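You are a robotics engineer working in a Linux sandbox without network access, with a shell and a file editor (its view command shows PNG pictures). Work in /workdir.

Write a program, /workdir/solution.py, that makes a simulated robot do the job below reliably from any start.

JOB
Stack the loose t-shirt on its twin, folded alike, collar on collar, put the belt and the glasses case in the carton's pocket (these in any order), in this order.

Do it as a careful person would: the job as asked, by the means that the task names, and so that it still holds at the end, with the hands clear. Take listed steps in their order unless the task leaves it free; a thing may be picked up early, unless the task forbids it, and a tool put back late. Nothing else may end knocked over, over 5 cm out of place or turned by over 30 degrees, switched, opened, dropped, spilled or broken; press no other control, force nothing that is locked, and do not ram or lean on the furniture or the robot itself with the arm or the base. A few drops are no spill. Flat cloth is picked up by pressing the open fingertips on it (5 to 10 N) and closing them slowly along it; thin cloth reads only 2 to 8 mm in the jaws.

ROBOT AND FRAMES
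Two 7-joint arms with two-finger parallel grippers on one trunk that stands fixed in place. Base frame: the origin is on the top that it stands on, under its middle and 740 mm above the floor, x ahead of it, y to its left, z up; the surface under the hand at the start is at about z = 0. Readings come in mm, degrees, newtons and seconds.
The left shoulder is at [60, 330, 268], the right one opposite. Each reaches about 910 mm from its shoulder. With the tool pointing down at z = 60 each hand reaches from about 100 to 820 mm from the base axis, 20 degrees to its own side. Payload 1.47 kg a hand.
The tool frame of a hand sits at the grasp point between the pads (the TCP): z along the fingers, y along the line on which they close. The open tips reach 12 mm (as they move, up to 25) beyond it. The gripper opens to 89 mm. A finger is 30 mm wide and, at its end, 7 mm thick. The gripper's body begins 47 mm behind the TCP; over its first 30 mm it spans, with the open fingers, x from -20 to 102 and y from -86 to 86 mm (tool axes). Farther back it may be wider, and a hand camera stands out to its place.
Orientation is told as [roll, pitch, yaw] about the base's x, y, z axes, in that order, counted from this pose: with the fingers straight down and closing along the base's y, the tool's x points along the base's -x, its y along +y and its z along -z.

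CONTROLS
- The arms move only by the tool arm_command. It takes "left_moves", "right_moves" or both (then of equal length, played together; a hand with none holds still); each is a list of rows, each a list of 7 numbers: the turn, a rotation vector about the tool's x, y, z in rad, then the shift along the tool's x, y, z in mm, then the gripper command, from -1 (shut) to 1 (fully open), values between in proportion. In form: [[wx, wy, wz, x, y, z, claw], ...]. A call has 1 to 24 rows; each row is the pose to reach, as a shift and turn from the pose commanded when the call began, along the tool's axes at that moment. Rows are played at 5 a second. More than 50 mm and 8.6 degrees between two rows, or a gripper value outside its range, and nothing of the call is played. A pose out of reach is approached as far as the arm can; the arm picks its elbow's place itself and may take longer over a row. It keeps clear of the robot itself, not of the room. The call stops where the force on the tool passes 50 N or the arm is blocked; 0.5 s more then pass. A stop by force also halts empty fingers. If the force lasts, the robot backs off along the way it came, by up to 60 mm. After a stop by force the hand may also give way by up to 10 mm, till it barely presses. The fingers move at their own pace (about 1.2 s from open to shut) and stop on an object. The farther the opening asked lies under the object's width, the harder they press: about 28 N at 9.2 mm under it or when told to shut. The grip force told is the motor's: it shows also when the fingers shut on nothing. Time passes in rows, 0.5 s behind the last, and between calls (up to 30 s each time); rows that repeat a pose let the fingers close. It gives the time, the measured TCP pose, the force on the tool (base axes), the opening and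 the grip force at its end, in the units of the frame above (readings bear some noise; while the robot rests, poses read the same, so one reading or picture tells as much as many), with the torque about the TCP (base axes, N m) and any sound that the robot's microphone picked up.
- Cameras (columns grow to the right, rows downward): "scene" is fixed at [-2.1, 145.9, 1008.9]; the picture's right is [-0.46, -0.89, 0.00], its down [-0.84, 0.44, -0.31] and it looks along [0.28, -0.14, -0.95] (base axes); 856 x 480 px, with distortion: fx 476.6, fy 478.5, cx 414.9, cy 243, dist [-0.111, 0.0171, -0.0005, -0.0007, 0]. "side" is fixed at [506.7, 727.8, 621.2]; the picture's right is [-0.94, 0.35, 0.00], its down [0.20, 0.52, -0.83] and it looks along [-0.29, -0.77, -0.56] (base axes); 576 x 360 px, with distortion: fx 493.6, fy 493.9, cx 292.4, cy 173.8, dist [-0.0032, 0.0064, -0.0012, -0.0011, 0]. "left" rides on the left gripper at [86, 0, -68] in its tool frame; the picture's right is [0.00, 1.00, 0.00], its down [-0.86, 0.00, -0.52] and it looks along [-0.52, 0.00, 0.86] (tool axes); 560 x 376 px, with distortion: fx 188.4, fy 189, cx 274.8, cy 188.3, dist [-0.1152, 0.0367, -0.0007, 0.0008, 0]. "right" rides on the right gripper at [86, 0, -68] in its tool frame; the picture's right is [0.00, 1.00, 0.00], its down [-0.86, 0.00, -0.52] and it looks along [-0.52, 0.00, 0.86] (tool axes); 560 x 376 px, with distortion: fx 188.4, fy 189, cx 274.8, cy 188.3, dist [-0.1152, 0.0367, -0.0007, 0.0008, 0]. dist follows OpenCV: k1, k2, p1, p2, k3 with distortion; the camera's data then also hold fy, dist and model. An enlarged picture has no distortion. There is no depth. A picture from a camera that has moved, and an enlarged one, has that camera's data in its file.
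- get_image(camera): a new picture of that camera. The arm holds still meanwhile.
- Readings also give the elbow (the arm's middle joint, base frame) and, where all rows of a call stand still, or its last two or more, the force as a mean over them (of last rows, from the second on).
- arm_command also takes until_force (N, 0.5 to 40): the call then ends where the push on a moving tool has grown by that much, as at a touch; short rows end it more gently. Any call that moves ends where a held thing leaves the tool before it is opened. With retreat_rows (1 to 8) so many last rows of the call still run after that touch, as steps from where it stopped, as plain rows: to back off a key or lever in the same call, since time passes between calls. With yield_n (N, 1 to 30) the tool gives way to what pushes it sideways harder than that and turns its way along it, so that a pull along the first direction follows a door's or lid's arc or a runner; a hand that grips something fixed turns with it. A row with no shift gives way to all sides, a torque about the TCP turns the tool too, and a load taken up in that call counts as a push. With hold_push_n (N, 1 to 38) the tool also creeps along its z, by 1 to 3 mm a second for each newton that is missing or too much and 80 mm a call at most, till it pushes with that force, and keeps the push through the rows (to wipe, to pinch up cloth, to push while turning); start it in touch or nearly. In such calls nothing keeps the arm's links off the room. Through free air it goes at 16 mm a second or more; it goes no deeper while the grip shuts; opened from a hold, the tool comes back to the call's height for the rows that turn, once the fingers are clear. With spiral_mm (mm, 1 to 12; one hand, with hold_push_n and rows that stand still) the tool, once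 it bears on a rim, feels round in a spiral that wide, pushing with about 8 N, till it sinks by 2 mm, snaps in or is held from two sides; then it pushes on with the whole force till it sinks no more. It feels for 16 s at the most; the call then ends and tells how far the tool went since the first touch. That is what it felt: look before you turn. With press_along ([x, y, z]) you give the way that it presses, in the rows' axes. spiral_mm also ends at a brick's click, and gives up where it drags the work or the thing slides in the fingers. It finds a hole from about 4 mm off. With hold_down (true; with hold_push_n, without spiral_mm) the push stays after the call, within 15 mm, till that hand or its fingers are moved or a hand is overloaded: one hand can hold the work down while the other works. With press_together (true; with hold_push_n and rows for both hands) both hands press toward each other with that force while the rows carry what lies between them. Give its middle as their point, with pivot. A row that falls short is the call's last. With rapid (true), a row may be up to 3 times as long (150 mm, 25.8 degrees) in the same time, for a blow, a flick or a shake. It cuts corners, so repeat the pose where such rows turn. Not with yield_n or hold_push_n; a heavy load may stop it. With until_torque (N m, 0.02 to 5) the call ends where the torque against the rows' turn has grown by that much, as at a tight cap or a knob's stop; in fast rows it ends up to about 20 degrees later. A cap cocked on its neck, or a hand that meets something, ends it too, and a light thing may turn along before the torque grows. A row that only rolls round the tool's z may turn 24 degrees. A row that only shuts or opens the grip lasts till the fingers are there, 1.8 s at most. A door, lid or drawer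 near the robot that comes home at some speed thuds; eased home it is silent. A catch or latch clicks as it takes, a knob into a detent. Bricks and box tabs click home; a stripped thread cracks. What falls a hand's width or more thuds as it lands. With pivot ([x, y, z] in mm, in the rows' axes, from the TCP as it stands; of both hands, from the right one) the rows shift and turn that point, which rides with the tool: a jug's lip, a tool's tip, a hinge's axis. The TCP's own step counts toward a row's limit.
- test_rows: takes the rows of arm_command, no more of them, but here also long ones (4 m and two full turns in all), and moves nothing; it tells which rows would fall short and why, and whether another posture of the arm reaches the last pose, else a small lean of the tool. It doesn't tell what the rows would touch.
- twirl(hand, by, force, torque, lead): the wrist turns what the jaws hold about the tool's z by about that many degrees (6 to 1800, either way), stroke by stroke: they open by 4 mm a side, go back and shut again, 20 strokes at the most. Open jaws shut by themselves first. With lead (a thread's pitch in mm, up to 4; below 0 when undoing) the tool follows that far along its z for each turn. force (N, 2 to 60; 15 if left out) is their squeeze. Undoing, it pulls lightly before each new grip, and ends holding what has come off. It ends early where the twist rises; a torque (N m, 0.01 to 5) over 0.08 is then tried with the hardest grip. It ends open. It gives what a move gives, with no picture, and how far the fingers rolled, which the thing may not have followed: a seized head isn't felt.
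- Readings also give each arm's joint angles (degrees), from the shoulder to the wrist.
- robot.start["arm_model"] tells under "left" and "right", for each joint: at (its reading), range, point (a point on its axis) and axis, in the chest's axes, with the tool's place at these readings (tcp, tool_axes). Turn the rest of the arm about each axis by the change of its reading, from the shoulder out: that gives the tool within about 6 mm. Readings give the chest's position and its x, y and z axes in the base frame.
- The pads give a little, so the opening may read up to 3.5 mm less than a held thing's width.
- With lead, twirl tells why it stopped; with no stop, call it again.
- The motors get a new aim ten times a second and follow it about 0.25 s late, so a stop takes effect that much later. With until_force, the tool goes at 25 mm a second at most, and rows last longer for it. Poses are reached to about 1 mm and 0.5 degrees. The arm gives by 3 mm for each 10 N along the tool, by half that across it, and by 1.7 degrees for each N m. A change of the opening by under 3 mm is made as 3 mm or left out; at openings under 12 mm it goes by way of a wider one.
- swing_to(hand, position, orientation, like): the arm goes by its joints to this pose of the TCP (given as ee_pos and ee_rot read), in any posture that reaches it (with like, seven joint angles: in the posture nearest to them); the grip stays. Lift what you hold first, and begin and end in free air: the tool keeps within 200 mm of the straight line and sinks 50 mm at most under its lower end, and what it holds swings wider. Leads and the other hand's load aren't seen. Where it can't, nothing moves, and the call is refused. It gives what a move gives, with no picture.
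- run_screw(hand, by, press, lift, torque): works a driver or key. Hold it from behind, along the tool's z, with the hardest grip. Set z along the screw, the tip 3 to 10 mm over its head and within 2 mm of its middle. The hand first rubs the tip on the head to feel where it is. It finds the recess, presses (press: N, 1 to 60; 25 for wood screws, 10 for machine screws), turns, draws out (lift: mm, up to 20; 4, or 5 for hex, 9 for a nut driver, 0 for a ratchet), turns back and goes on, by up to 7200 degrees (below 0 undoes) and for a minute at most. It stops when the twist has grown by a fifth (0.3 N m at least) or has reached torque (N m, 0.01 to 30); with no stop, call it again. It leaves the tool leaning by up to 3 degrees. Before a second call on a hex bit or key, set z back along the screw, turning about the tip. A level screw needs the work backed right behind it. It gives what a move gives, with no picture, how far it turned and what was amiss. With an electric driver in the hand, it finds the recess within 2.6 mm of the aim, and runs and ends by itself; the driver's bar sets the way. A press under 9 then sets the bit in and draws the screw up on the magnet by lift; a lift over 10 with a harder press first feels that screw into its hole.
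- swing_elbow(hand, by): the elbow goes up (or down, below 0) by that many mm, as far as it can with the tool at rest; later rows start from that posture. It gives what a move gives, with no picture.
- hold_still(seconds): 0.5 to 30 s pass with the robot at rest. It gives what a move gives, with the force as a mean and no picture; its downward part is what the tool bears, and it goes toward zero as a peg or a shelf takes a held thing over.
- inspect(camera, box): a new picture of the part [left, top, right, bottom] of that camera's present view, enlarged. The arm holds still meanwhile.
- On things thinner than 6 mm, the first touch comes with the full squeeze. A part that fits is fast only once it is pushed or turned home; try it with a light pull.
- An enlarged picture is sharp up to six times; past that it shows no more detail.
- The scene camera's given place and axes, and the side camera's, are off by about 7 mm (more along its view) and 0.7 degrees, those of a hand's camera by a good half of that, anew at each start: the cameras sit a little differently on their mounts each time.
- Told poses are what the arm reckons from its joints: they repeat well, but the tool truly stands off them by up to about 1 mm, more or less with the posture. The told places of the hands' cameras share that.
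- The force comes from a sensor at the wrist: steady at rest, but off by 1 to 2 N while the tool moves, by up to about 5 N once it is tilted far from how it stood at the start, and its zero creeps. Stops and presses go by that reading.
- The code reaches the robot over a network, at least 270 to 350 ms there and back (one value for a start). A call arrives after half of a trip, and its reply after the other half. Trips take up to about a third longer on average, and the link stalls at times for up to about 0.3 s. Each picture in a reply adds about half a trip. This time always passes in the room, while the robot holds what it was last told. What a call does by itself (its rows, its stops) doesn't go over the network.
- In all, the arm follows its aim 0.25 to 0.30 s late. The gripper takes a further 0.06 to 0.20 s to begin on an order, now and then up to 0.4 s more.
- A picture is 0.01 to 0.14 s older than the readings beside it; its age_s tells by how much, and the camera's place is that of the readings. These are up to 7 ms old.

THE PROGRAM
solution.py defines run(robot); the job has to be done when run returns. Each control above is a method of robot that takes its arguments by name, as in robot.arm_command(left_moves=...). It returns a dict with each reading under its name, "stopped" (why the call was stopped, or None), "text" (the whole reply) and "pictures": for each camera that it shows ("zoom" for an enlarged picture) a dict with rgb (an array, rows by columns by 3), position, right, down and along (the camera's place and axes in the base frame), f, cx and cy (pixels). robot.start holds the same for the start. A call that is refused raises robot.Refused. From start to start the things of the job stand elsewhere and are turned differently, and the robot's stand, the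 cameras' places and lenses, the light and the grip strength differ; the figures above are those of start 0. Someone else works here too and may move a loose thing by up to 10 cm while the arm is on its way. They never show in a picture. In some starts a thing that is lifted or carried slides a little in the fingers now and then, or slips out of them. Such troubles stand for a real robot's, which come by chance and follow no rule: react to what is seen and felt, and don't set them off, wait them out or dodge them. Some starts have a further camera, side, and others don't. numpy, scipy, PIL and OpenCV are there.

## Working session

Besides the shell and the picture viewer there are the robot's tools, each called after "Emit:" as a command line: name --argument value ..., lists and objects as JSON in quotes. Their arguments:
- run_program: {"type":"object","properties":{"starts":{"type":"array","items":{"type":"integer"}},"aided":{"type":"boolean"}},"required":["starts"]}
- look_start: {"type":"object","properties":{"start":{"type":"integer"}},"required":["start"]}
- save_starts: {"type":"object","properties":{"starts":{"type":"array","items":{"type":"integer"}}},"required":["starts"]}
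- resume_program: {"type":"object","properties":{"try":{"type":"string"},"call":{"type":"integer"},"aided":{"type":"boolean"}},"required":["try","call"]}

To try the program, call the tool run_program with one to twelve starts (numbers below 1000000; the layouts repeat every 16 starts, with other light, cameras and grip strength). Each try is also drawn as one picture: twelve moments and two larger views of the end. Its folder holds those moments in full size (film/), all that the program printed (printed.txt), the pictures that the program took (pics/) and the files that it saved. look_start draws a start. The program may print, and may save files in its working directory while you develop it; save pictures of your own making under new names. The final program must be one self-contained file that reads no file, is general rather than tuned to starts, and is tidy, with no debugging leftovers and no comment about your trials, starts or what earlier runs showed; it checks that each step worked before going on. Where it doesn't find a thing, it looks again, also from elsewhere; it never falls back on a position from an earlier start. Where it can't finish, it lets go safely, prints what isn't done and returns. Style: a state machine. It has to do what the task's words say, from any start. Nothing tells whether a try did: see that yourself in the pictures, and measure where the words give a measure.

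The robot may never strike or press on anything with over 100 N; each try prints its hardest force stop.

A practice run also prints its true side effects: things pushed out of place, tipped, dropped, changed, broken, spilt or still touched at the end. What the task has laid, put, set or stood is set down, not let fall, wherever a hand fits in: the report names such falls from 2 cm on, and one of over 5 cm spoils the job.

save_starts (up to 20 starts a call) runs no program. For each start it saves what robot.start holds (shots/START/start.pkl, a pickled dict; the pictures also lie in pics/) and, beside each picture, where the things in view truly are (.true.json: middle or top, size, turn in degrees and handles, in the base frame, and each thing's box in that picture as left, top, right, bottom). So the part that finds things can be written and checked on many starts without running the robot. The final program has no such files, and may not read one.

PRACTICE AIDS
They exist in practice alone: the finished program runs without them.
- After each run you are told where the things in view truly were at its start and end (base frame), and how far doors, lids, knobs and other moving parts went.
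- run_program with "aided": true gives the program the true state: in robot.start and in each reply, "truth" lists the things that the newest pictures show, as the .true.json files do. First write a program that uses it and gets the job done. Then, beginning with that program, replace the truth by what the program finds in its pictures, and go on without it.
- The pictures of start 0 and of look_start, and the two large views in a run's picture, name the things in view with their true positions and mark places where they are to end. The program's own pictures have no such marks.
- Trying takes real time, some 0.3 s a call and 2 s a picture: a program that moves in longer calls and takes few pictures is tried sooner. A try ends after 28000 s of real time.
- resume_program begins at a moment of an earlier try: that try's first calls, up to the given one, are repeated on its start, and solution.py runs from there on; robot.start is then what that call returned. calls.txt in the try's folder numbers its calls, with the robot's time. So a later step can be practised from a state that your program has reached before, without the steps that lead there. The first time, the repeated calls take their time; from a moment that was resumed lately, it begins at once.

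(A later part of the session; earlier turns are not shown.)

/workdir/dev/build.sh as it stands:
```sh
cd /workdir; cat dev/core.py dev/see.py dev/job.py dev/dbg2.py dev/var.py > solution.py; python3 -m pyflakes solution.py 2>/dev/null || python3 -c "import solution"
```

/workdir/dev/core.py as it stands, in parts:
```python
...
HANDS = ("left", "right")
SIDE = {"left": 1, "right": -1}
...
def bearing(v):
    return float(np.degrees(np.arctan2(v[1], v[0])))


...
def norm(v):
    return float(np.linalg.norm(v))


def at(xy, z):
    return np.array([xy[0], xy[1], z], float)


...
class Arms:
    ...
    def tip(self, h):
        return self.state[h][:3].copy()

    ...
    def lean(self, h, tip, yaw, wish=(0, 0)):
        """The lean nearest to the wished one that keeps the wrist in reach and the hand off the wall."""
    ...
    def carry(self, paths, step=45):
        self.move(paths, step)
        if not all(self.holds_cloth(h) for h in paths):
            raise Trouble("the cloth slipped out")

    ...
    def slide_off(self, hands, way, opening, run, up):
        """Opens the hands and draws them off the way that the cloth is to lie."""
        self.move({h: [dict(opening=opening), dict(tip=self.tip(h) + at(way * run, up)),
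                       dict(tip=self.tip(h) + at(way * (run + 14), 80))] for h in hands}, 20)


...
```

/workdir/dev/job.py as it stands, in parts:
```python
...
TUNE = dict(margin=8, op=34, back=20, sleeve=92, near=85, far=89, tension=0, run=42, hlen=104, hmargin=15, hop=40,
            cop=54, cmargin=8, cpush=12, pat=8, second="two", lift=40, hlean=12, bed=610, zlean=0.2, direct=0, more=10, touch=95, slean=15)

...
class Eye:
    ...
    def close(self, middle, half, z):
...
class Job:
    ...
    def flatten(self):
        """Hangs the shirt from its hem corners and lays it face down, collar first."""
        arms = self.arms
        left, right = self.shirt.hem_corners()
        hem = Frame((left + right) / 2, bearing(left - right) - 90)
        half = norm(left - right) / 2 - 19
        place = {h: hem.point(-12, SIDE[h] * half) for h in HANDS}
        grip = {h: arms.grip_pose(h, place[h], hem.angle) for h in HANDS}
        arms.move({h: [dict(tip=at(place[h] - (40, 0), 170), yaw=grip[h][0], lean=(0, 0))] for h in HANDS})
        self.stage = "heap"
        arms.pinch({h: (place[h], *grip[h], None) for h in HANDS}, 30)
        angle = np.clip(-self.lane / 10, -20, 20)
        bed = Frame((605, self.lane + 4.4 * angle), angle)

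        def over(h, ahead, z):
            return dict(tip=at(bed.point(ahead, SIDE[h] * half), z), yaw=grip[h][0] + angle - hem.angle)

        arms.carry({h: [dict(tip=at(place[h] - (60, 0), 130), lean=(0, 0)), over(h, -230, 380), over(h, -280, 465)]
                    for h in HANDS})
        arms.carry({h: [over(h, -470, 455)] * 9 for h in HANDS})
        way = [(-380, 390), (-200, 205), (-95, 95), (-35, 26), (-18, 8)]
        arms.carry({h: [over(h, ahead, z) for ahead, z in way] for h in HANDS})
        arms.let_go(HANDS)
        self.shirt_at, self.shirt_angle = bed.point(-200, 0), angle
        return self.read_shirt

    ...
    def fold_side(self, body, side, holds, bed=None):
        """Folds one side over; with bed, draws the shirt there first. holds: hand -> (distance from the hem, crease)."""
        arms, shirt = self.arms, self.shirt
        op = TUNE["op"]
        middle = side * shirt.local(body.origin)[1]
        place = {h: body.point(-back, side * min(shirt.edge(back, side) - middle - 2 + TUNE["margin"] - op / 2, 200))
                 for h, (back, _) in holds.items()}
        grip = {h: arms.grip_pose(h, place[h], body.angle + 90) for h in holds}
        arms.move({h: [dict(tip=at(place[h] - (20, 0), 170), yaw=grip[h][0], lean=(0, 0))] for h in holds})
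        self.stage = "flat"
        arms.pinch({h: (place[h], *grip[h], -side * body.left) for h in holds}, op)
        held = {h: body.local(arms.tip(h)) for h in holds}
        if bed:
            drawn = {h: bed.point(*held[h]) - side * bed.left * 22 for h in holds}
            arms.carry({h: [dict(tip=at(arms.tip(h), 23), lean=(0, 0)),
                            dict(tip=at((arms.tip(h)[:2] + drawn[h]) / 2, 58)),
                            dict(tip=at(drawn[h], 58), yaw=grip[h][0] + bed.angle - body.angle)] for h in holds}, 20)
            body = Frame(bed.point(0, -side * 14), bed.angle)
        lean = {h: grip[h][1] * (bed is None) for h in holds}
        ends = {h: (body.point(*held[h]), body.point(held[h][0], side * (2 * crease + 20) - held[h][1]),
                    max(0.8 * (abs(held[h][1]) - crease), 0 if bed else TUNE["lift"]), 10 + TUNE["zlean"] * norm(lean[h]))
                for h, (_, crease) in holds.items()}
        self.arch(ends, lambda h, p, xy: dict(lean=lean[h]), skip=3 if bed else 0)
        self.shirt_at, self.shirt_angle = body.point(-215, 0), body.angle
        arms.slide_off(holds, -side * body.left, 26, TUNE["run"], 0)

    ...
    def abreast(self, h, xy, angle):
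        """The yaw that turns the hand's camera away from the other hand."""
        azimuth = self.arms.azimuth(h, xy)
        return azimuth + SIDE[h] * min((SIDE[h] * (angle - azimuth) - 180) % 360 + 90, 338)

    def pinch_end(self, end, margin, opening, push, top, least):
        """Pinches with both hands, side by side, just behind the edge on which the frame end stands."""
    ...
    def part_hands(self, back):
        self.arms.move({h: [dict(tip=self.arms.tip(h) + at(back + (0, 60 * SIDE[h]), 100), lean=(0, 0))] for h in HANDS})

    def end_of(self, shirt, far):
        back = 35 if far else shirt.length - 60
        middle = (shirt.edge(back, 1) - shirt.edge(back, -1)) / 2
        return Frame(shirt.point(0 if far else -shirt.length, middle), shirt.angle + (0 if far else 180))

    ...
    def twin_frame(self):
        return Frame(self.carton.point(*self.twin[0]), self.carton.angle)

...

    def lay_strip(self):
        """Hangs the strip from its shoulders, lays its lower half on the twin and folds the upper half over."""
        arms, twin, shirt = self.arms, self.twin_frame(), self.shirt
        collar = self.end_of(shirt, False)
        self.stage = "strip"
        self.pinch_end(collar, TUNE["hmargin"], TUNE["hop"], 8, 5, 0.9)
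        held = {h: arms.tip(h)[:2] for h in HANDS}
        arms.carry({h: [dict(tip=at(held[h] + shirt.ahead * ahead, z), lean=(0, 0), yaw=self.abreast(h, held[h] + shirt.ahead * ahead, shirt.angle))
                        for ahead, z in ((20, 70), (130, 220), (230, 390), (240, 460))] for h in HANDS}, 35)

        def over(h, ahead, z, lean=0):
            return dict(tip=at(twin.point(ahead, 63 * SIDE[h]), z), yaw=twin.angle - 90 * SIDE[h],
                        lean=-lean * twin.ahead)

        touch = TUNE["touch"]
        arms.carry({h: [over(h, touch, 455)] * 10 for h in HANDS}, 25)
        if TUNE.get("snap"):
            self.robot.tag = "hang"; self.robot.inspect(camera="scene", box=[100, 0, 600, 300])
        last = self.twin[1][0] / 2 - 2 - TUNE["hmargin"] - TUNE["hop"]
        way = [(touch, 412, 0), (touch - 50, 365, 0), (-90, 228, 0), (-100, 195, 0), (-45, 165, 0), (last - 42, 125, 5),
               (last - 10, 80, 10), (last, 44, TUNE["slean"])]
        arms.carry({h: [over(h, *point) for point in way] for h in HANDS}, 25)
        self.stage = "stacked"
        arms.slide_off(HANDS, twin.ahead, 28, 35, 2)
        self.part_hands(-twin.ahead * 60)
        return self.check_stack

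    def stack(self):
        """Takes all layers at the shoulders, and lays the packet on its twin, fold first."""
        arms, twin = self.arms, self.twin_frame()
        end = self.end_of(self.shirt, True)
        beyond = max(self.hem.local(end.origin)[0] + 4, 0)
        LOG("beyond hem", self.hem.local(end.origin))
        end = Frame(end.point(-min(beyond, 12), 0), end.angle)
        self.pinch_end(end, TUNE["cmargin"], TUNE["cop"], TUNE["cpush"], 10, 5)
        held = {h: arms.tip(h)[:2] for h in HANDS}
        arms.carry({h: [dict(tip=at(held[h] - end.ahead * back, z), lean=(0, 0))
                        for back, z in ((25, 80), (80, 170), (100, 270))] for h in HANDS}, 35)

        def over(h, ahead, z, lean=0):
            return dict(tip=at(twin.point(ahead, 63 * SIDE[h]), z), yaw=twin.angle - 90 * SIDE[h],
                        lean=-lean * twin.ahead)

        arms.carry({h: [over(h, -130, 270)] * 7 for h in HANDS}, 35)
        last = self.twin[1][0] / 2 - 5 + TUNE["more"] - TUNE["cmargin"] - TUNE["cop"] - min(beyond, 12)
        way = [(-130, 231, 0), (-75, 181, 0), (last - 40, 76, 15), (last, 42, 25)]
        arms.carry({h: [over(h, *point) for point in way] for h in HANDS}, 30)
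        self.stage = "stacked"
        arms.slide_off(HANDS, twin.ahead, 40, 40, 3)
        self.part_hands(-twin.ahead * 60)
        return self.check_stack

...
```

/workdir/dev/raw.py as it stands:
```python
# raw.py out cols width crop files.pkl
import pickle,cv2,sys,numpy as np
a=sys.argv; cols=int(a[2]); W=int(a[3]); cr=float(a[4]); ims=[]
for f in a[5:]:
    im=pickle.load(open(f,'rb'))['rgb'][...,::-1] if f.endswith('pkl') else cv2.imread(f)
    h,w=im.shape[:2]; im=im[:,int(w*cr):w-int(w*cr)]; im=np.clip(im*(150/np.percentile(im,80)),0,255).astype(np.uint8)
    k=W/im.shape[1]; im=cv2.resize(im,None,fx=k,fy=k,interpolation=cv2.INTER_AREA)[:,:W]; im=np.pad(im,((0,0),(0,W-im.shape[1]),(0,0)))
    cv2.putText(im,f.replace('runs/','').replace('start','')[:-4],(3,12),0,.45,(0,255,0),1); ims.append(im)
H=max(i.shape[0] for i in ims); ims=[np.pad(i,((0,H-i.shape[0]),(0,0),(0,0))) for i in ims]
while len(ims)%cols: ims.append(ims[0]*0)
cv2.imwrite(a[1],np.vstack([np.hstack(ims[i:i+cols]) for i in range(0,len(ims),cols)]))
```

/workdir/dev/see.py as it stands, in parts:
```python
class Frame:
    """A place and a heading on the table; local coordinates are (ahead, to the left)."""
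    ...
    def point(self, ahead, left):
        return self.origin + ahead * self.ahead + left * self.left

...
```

View /workdir/v/s.png

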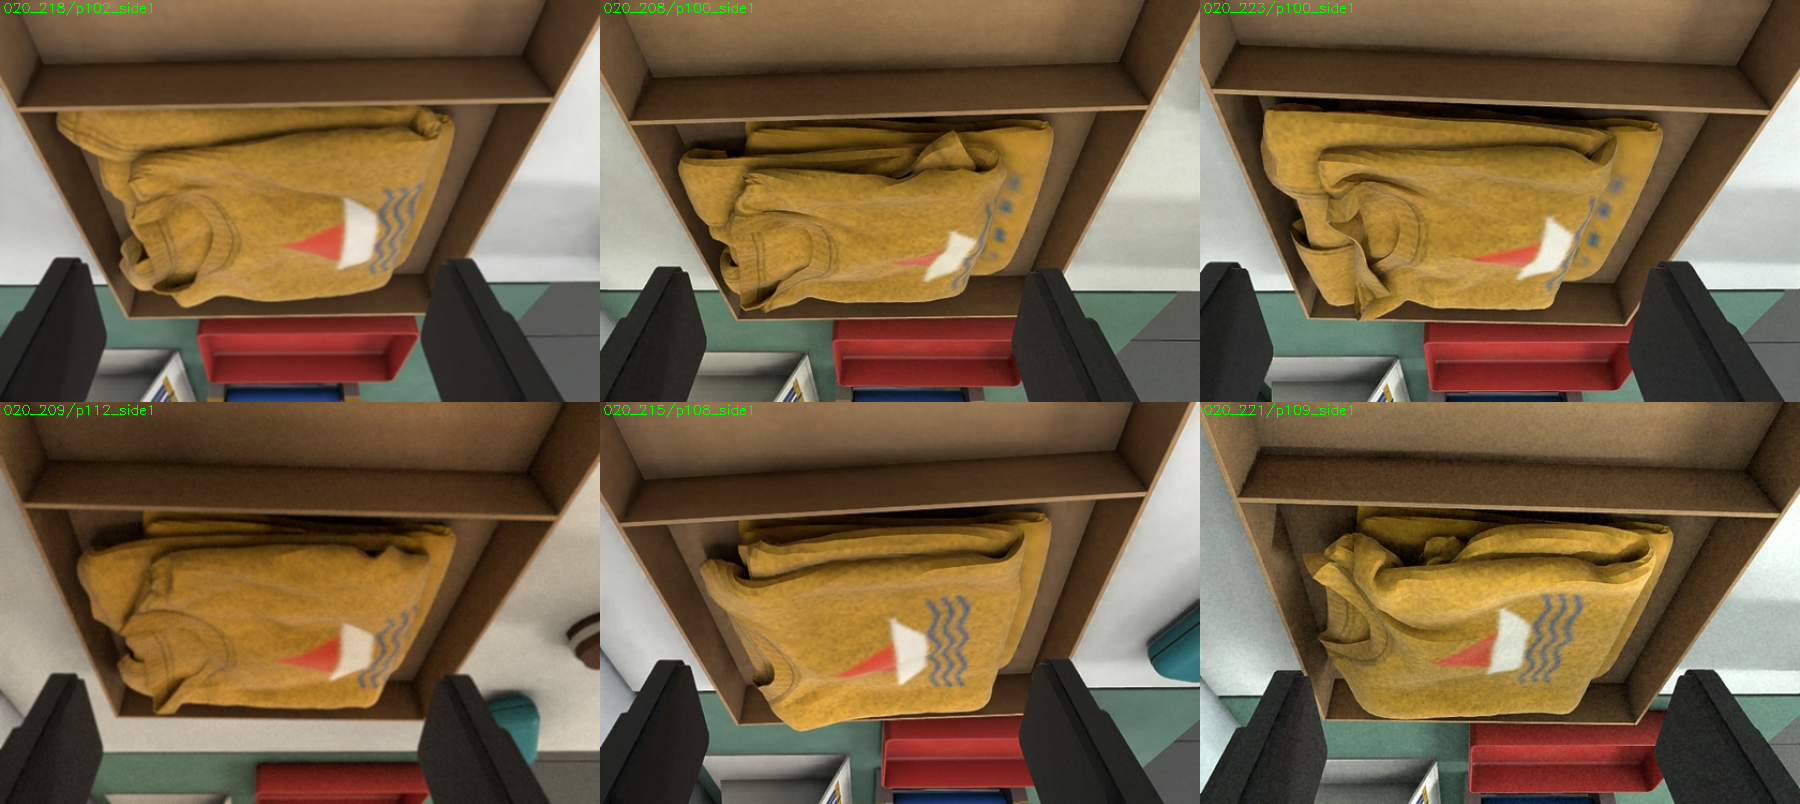

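```bash
cd /workdir
python3 dev/raw.py v/c.png 6 300 0.27 $(ls runs/020_start213/p0*read_shirt.pkl | sed -n 3,5p) $(ls runs/020_start219/p0*read_shirt.pkl | sed -n 3,5p) $(ls runs/020_start218/p0*read_shirt.pkl | sed -n 3,5p) $(ls runs/020_start220/p0*read_shirt.pkl | sed -n 3,5p); for s in 213 219 220; do grep room runs/020_start$s/log.txt | tail -1; sed -n '/== fold_first/,/== fetch/p' runs/020_start$s/log.txt | grep -vE "pic|==|shirt" | sed -E 's/ j\[[^]]*\]//g' | cut -c1-150; done
```

```text
room 741.0 -444.0 62.0 -191.0 1 -63.0 bias [-1.1, 1.6, -5.2] [-4.8, 42.7] [220.6, 181.9]
42 arm_c t=116 l[519,19,195] F[1,0,-1] o88.5 r[220,-56,197] F[0,0,0] o25.7
43 arm_c t=118 l[538,19,33] F[1,0,-1] o34.3 r[240,-56,36] F[0,0,0] o33.5
44 push t=122 l[546,3,27] F[0,2,7] o3.1 r[247,-70,29] F[0,0,7] o3.5
45 arm_c t=126 l[590,50,84] F[1,0,-1] o3.1 r[283,75,86] F[0,0,0] o3.5
46 arm_c t=128 l[590,-13,36] F[1,0,0] o3.1 r[283,-48,38] F[0,0,0] o3.5
47 arm_c t=132 l[589,-69,116] F[1,0,-1] o26.5 r[283,-103,118] F[0,0,0] o25.7
48 arm_c t=133 l[589,-69,176] F[0,0,-1] o26.5 r[283,-104,178] F[0,0,0] o25.7
49 arm_c t=136 l[329,-77,393] F[1,0,0] o88.5 r[380,-470,328] F[0,0,0] o25.7
first fold at [84.6, 87.3, 85.4] centre [623.9, -72.9]
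51 arm_c t=140 l[581,-207,196] F[1,0,-1] o88.5 r[271,-278,198] F[0,0,0] o25.7
52 arm_c t=142 l[600,-211,38] F[1,0,-1] o34.3 r[290,-278,38] F[0,0,0] o34.3
53 push t=146 l[608,-199,31] F[1,-2,7] o2.3 r[291,-261,27] F[0,-2,5] o3.1
54 arm_c t=150 l[607,-159,34] F[1,0,2] o2.3 r[287,-85,37] F[1,0,1] o3.1
55 arm_c t=154 l[606,-103,112] F[1,0,0] o26.5 r[285,-29,116] F[0,0,0] o26.1
56 arm_c t=155 l[605,-102,170] F[1,0,-1] o26.5 r[285,-29,176] F[0,0,0] o26.1
57 arm_c t=159 l[345,-76,389] F[1,0,0] o88.5 r[379,-469,326] F[0,0,0] o26.1
room 742.0 -146.0 372.0 113.0 -1 15 bias [-9.6, 0.6, 1.4] [-5.2, 42.9] [218.9, 180.8]
41 arm_c t=104 l[233,-58,198] F[0,0,0] o88.6 r[542,-80,196] F[0,0,0] o26.3
42 arm_c t=106 l[253,-57,37] F[0,0,0] o33.8 r[562,-80,35] F[0,0,0] o34.6
43 push t=110 l[257,-43,27] F[0,-2,6] o3.6 r[567,-64,29] F[-1,-2,8] o5.8
44 arm_c t=112 l[282,-123,84] F[0,0,0] o3.6 r[590,-89,85] F[0,0,-1] o2.9
45 arm_c t=115 l[282,-1,37] F[0,0,1] o3.6 r[589,-43,36] F[0,0,1] o2.9
46 arm_c t=119 l[282,54,117] F[0,0,0] o25.6 r[589,13,116] F[0,0,-1] o25.6
47 arm_c t=120 l[282,55,177] F[0,0,0] o25.6 r[589,13,176] F[0,0,0] o25.6
48 arm_c t=124 l[329,29,393] F[0,0,0] o87.8 r[380,-469,326] F[0,0,0] o25.6
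first fold at [84.8, 91.2, 73.2] centre [623.1, 35.6]
50 arm_c t=129 l[272,231,197] F[0,0,0] o87.8 r[577,182,195] F[0,0,-1] o25.6
51 arm_c t=132 l[291,232,36] F[0,0,0] o33.5 r[597,184,37] F[0,0,-1] o33.5
52 push t=136 l[292,215,27] F[0,2,6] o2.9 r[602,170,30] F[-2,1,7] o3.2
53 arm_c t=140 l[294,35,37] F[0,0,2] o2.9 r[601,110,36] F[0,0,1] o3.2
54 arm_c t=144 l[294,-21,117] F[0,0,0] o25.9 r[602,54,116] F[0,0,-1] o26.3
55 arm_c t=146 l[293,-22,177] F[0,0,0] o25.9 r[602,54,173] F[0,0,-1] o26.3
56 arm_c t=150 l[342,33,394] F[0,0,0] o87.8 r[381,-469,324] F[0,0,0] o26.3
room 741.0 -446.0 70.0 -188.0 1 -55.0 bias [-8.3, -0.0, -2.5] [-4.8, 42.8] [221.0, 182.9]
43 arm_c t=119 l[525,24,195] F[0,0,0] o88.0 r[215,-47,195] F[0,0,0] o26.0
44 arm_c t=121 l[546,23,35] F[0,0,0] o34.1 r[235,-47,35] F[0,0,0] o34.1
45 push t=125 l[552,7,27] F[-1,2,7] o5.6 r[241,-61,29] F[0,1,6] o4.4
46 arm_c t=128 l[589,54,84] F[0,0,0] o5.6 r[274,88,86] F[0,0,0] o4.4
47 arm_c t=131 l[589,-2,36] F[0,0,0] o5.6 r[273,-44,39] F[0,0,2] o4.4
48 arm_c t=134 l[589,-58,116] F[0,0,-1] o26.4 r[273,-101,119] F[0,0,0] o26.4
49 arm_c t=135 l[589,-58,176] F[0,0,0] o26.4 r[273,-100,178] F[0,0,0] o26.4
50 arm_c t=139 l[329,-69,393] F[0,0,0] o87.6 r[380,-468,328] F[0,0,0] o26.4
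first fold at [80.0, 86.0, 92.0] centre [620.0, -68.0]
52 arm_c t=143 l[575,-207,196] F[0,0,0] o87.6 r[261,-266,199] F[0,0,0] o26.4
53 arm_c t=146 l[594,-210,37] F[0,0,0] o33.5 r[279,-267,38] F[0,0,0] o34.5
54 push t=150 l[603,-197,30] F[-1,0,8] o2.3 r[280,-250,28] F[1,-1,6] o2.3
55 arm_c t=154 l[602,-149,37] F[0,0,0] o2.3 r[278,-78,38] F[0,0,1] o2.3
56 arm_c t=158 l[603,-93,117] F[0,0,0] o26.4 r[278,-21,117] F[0,0,0] o26.4
57 arm_c t=159 l[602,-93,172] F[0,0,-1] o26.4 r[277,-21,177] F[0,0,0] o26.4
58 arm_c t=163 l[340,-68,390] F[0,0,0] o88.4 r[379,-469,327] F[0,0,0] o26.4
```

View /workdir/v/c.png

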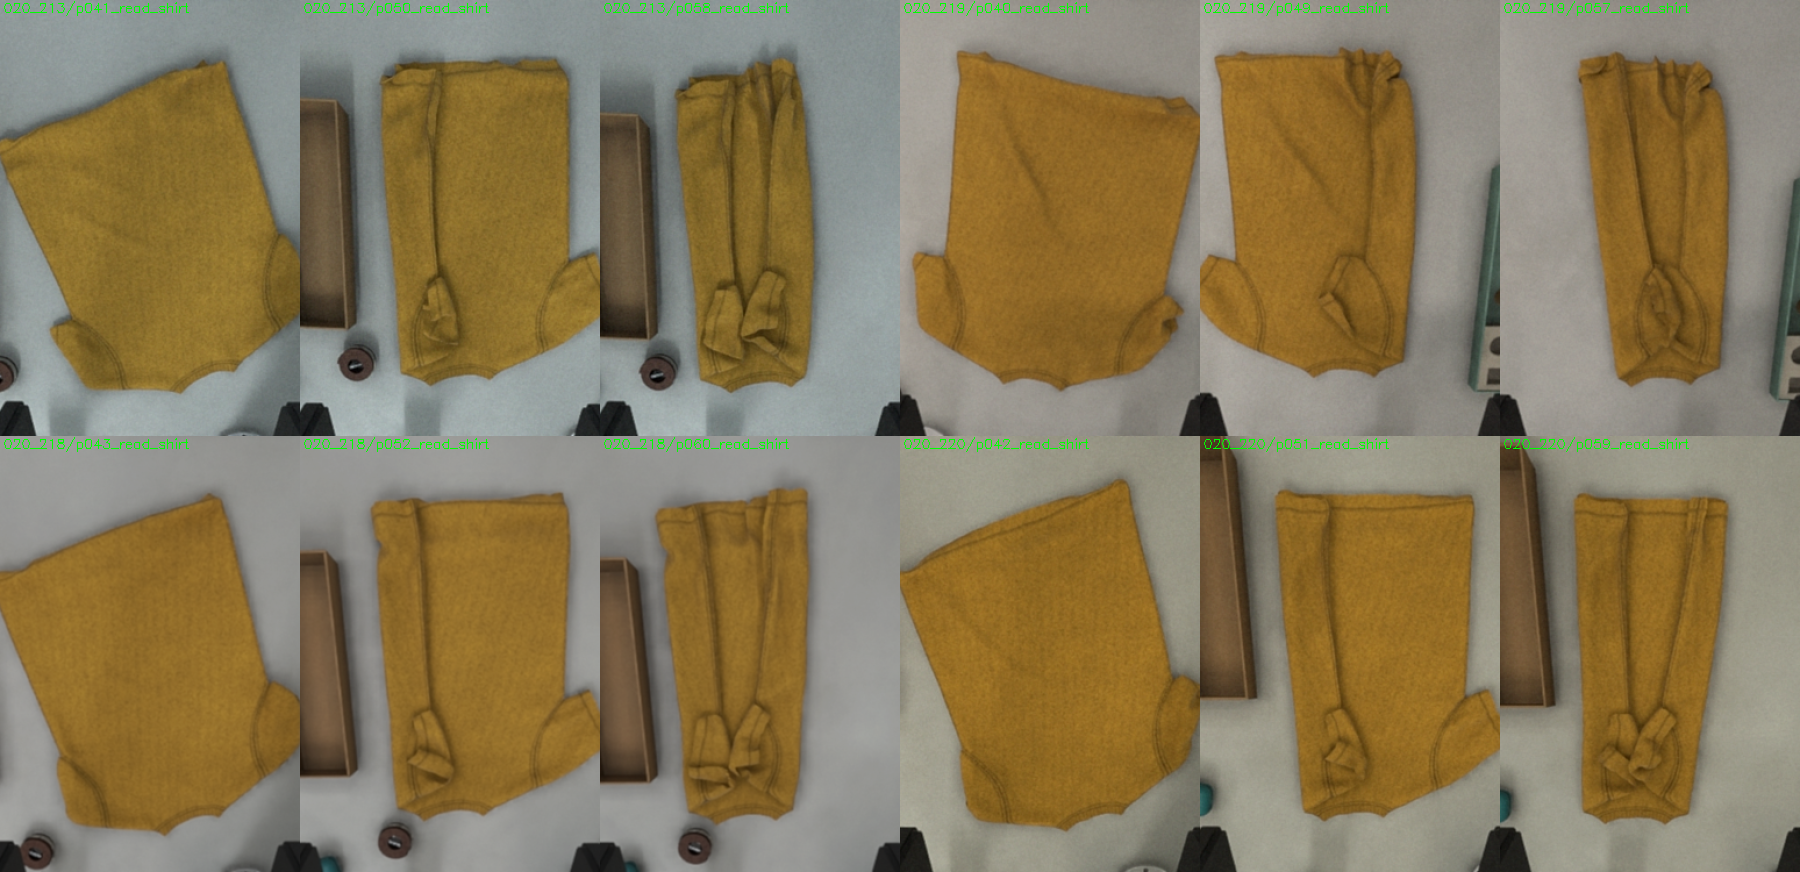

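```bash
cd /workdir && cp dev/job.py dev/job_020.py && python3 - <<'E'
s=open('dev/job.py').read()
def rep(a,b):
    global s
    assert s.count(a)==1,a
    s=s.replace(a,b)
rep('''        way = [(-380, 390), (-200, 205), (-95, 95), (-35, 26), (-18, 8)]
        arms.carry({h: [over(h, ahead, z) for ahead, z in way] for h in HANDS})
''','''        way = [(-380, 390, 0), (-200, 205, 0), (-95, 95, 0), (-35, 26, 0.7), (-18, TUNE["fz"], 1)]
        arms.carry({h: [dict(over(h, ahead, z), lean=p * TUNE["flead"] * bed.ahead) for ahead, z, p in way] for h in HANDS})
''')
rep('''                    max(0.8 * (abs(held[h][1]) - crease), 0 if bed else TUNE["lift"]), 10 + TUNE["zlean"] * norm(lean[h]))
''','''                    max(0.8 * (abs(held[h][1]) - crease), 0 if bed else TUNE["lift"]), TUNE["lz"] + TUNE["zlean"] * norm(lean[h]))
''')
rep('''dict(lean=lean[h]), skip''','''dict(lean=lean[h] - side * body.left * TUNE["lead"] * p), skip''')
a=s.index('    def lay_strip'); b=s.index('    def stack(self)')
s=s[:a]+'''    def lay_strip(self):
        """Hangs the strip from its shoulders, lays its lower half on the twin and folds the upper half over."""
        arms, twin = self.arms, self.twin_frame()
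        hem, collar = self.end_of(self.shirt, True).origin, self.end_of(self.shirt, False).origin
        strip = Frame(collar, bearing(hem - collar))
        self.stage = "strip"
        self.pinch_end(Frame(collar, strip.angle + 180), TUNE["hmargin"], TUNE["hop"], 8, 5, 0.9)
        held = {h: arms.tip(h)[:2] for h in HANDS}
        arms.carry({h: [dict(tip=at(held[h] + strip.ahead * ahead, z), lean=(0, 0), yaw=self.abreast(h, held[h] + strip.ahead * ahead, strip.angle))
                        for ahead, z in ((20, 70), (130, 220), (230, 390), (240, 460))] for h in HANDS}, 35)

        def over(h, ahead, z, lean=0):
            return dict(tip=at(twin.point(ahead, 63 * SIDE[h]), z), yaw=twin.angle - 90 * SIDE[h], lean=lean * twin.ahead)

        touch = TUNE["touch"]
        arms.carry({h: [over(h, touch, 455)] * 10 for h in HANDS}, 25)
        last = self.twin[1][0] / 2 + 3 - TUNE["hmargin"] - TUNE["hop"]
        way = [(touch, 412, 0), (touch - 50, 360, 0), (-20, 310, 0), (TUNE["drag"], 300, 0)] if TUNE["drag"] else [(touch, 412, 0), (touch - 50, 365, 0)]
        arms.carry({h: [over(h, *point) for point in way + [(-108, 228, 0)]] for h in HANDS}, 25)
        self.robot.tag = "half"; self.eye.close(twin.origin + (40, 0), (150, 130), 30)
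        way = [(-55, 200, 0), (0, 160, 0), (last - 20, 105, TUNE["slean"] / 2), (last, TUNE["sz"], TUNE["slean"])]
        arms.carry({h: [over(h, *point) for point in way] for h in HANDS}, 25)
        self.stage = "stacked"
        arms.slide_off(HANDS, twin.ahead, 28, TUNE["srun"], 3)
        self.part_hands(-twin.ahead * 80)
        return self.check_stack

'''+s[b:]
rep("direct=0, more=10, touch=95, slean=15)","direct=1, more=10, touch=100, wider=3)")
open('dev/job.py','w').write(s)
E
cat > dev/var.py <<'E'
STARTS=[224,225,226,227,228,229,230,231,232,233,234,235]
def VARIANT(n):
    v=STARTS.index(n) if n in STARTS else 0
    flat=[dict(fz=8,flead=0),dict(fz=10,flead=20),dict(fz=22,flead=0)][v%3]
    flap=[dict(lead=12,lz=12),dict(lead=22,lz=14),dict(lead=12,lz=15)][v//4]
    rest=[dict(drag=-98,slean=12,sz=46,srun=55,hmargin=10,hop=44),dict(drag=-98,slean=0,sz=48,srun=50,hmargin=4,hop=50),
          dict(drag=0,touch=55,slean=12,sz=51,srun=55,hmargin=10,hop=44),dict(drag=-98,slean=22,sz=50,srun=55,hmargin=4,hop=50)][v%4]
    return dict(flat,**flap,**rest)
E
sh dev/build.sh; cat dev/mock2.py; for n in 224 225 227 232 235; do python3 dev/mock2.py $n 2>&1 | tail -3; done
```

```text
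import sys,os,pickle,numpy as np,cv2
from scipy.spatial.transform import Rotation as R
n=int(sys.argv[1]); os.makedirs('/tmp/m/x_start%d'%n,exist_ok=True); os.chdir('/tmp/m/x_start%d'%n); open('log.txt','w')
sys.path.insert(0,'/workdir'); import solution as S
D=np.diag([-1.,1,-1]); off=300 if n%16 in(8,11) else 0
def rect(c,a,l,w): F=S.Frame(c,a); return [F.point(i*l/2,j*w/2) for i,j in((1,1),(1,-1),(-1,-1),(-1,1))]
class M:
    class Refused(Exception): pass
    def __init__(s):
        s.start=pickle.load(open('/workdir/shots/%d/start.pkl'%(n%16),'rb'))
        s.r={k:v for k,v in s.start.items() if k not in('pictures','truth','arm_model')}; s.r['text']=''; s.r['stopped']=None
        s.shirt=[np.array(p)+(500,-100+off) for p in[(90,-80),(80,50),(-30,110),(-85,70),(-80,-60)]]; s.C=np.array([440.,230+off]); s.case=((200,150+off),20); s.belt=(100,160+off); s.done=set(); s.job=None
    def state(s):
        f=sys._getframe(); N=[]
        while f:
            N.append(f.f_code.co_name)
            if f.f_code.co_name=='run' and 'self' in f.f_locals: s.job=f.f_locals['self']
            f=f.f_back
        return N
    def arm_command(s,**kw):
        N=s.state(); j=s.job
        for h in('left','right'):
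            m=kw.get(h+'_moves')
            if not m: continue
            m=np.array(m); assert len(m)<=24
            z=np.vstack([np.zeros(7),m]); assert np.linalg.norm(np.diff(z[:,3:6],axis=0),axis=1).max()<50
            A=R.from_euler('xyz',s.r[h+'_ee_rot'],degrees=True).as_matrix()@D
            s.r[h+'_ee_pos']=(np.array(s.r[h+'_ee_pos'])+A@m[-1,3:6]-(A[:,2]*kw.get('hold_push_n',0)*0)).tolist()
            s.r[h+'_ee_rot']=R.from_matrix(A@R.from_rotvec(m[-1,:3]).as_matrix()@D).as_euler('xyz',degrees=True).tolist()
            s.r[h+'_opening']=round(max(52 if 'grasp' in N or 'stow' in N else 3,(m[-1,6]+1)*44.4),1); s.r[h+'_contact_force']=[0,-1 if h=='left' else 1,0]
        def sh(c,a,l,r,L=435): F=S.Frame(c,a); s.shirt=[F.point(*p) for p in[(0,l),(0,-r),(-270,-r),(-290,-r-(40 if r>150 else 0)),(-400,-r-(40 if r>150 else 0)),(-L,-50),(-L,50),(-400,l+(40 if l>150 else 0)),(-290,l+(40 if l>150 else 0)),(-270,l)]]
        if 'spread' in N: s.shirt=[np.array(p)+(0,j.lane) for p in[(580,150),(530,-160),(350,-170),(290,-220),(310,230),(360,180)]]
        if 'flatten' in N: a=np.clip(-j.lane/10,-20,20); sh((600,j.lane+4.4*a),a,159,159)
        if 'fold_first_side' in N: sh((635,j.line),0,*[95,159][::j.side])
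        if 'fold_second_side' in N: sh((635,j.line),0,92,90)
        if 'fold_in_half' in N: s.shirt=rect((535,j.line),0,200,182); s.sail=(500,j.line)
        if 'stack' in N or 'lay_strip' in N: s.shirt=None
        if 'slide_carton' in N and 'let_go' in N: s.C=np.array(s.r['left_ee_pos'][:2])+(0,160)
        if 'stow' in N:
            if j.kind.name=='belt': s.belt=s.C+(-68,-119)
            else: s.case=(s.C+(62,-119),0)
        s.r['time_s']+=len(kw.get('right_moves') or kw.get('left_moves'))*.2+.9
        return dict(s.r)
    def test_rows(s,**k): return dict(text='every row is in reach')
    def swing_to(s,hand,position,orientation,like=None):
        s.r[hand+'_ee_pos']=position; s.r[hand+'_ee_rot']=orientation; return dict(s.r)
    def hold_still(s,**k): return dict(s.r)
    def draw(s,f,W,H):
        A=R.from_euler('xyz',s.r['left_ee_rot'],degrees=True).as_matrix()@D; ax=S.CAMERA_AXES@A.T
        c=dict(position=np.array(s.r['left_ee_pos'])+A@S.CAMERA_AT,right=ax[0],down=ax[1],along=ax[2],f=f,cx=W/2,cy=H/2)
        im=np.full((H,W,3),150,np.uint8)
        def poly(P,z,col): cv2.fillPoly(im,[(S.project(c,[S.at(p,z) for p in P])*16).astype(np.int32)],col,shift=4)
        poly(rect(s.C,0,281,324),45,(100,77,56)); poly(rect(s.C+(0,42),0,219,181),20,(140,100,33)); poly(rect((340,-565+off),0,316,190),25,(55,68,62))
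        if s.shirt is not None: poly(s.shirt,4,(140,100,33))
        poly(rect(s.C+(-20,42),0,30,30),20,(170,45,30)); s.shirt is not None and hasattr(s,'sail') and poly(rect(s.sail,0,30,30),20,(170,45,30))
        poly(rect(*s.case,125,50),22,(55,100,106)); poly([np.array(s.belt)+27*S.heading(a) for a in range(0,360,20)],15,(70,54,49))
        return dict(c,rgb=im)
    def inspect(s,camera,box): assert box[2]>box[0] and box[3]>box[1]; return dict(s.r,pictures={'zoom':s.draw(400,1190,800)})
    def get_image(s,camera): return dict(s.r,pictures={camera:s.draw(188,560,376)})
S.Arms.arrived=lambda s,h:True
S.run(M()); L=open('log.txt').readlines()
print(' '.join(l[3:].strip() for l in L if l.startswith('==')),len(L)); print(''.join([l for l in L if l.startswith(('TROUBLE','room'))]+L[-int(os.environ.get('N',2)):])[:3000])
== finish
136 swing t=238 l[380,440,325] F[0,-1,0] o88.0 j[66,-21,-37,122,-13,76,-146] 

== finish
136 swing t=238 l[380,440,325] F[0,-1,0] o88.0 j[-88,-15,-1,124,0,71,91] 

== finish
136 swing t=238 l[380,440,325] F[0,-1,0] o88.0 j[69,-31,-39,122,-19,84,-144] 

== finish
156 swing t=279 l[380,440,325] F[0,-1,0] o88.0 j[-86,-15,-3,123,-1,72,92] 

== finish
156 swing t=279 l[380,440,325] F[0,-1,0] o88.0 j[-86,-15,-2,114,-1,81,92] 
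```

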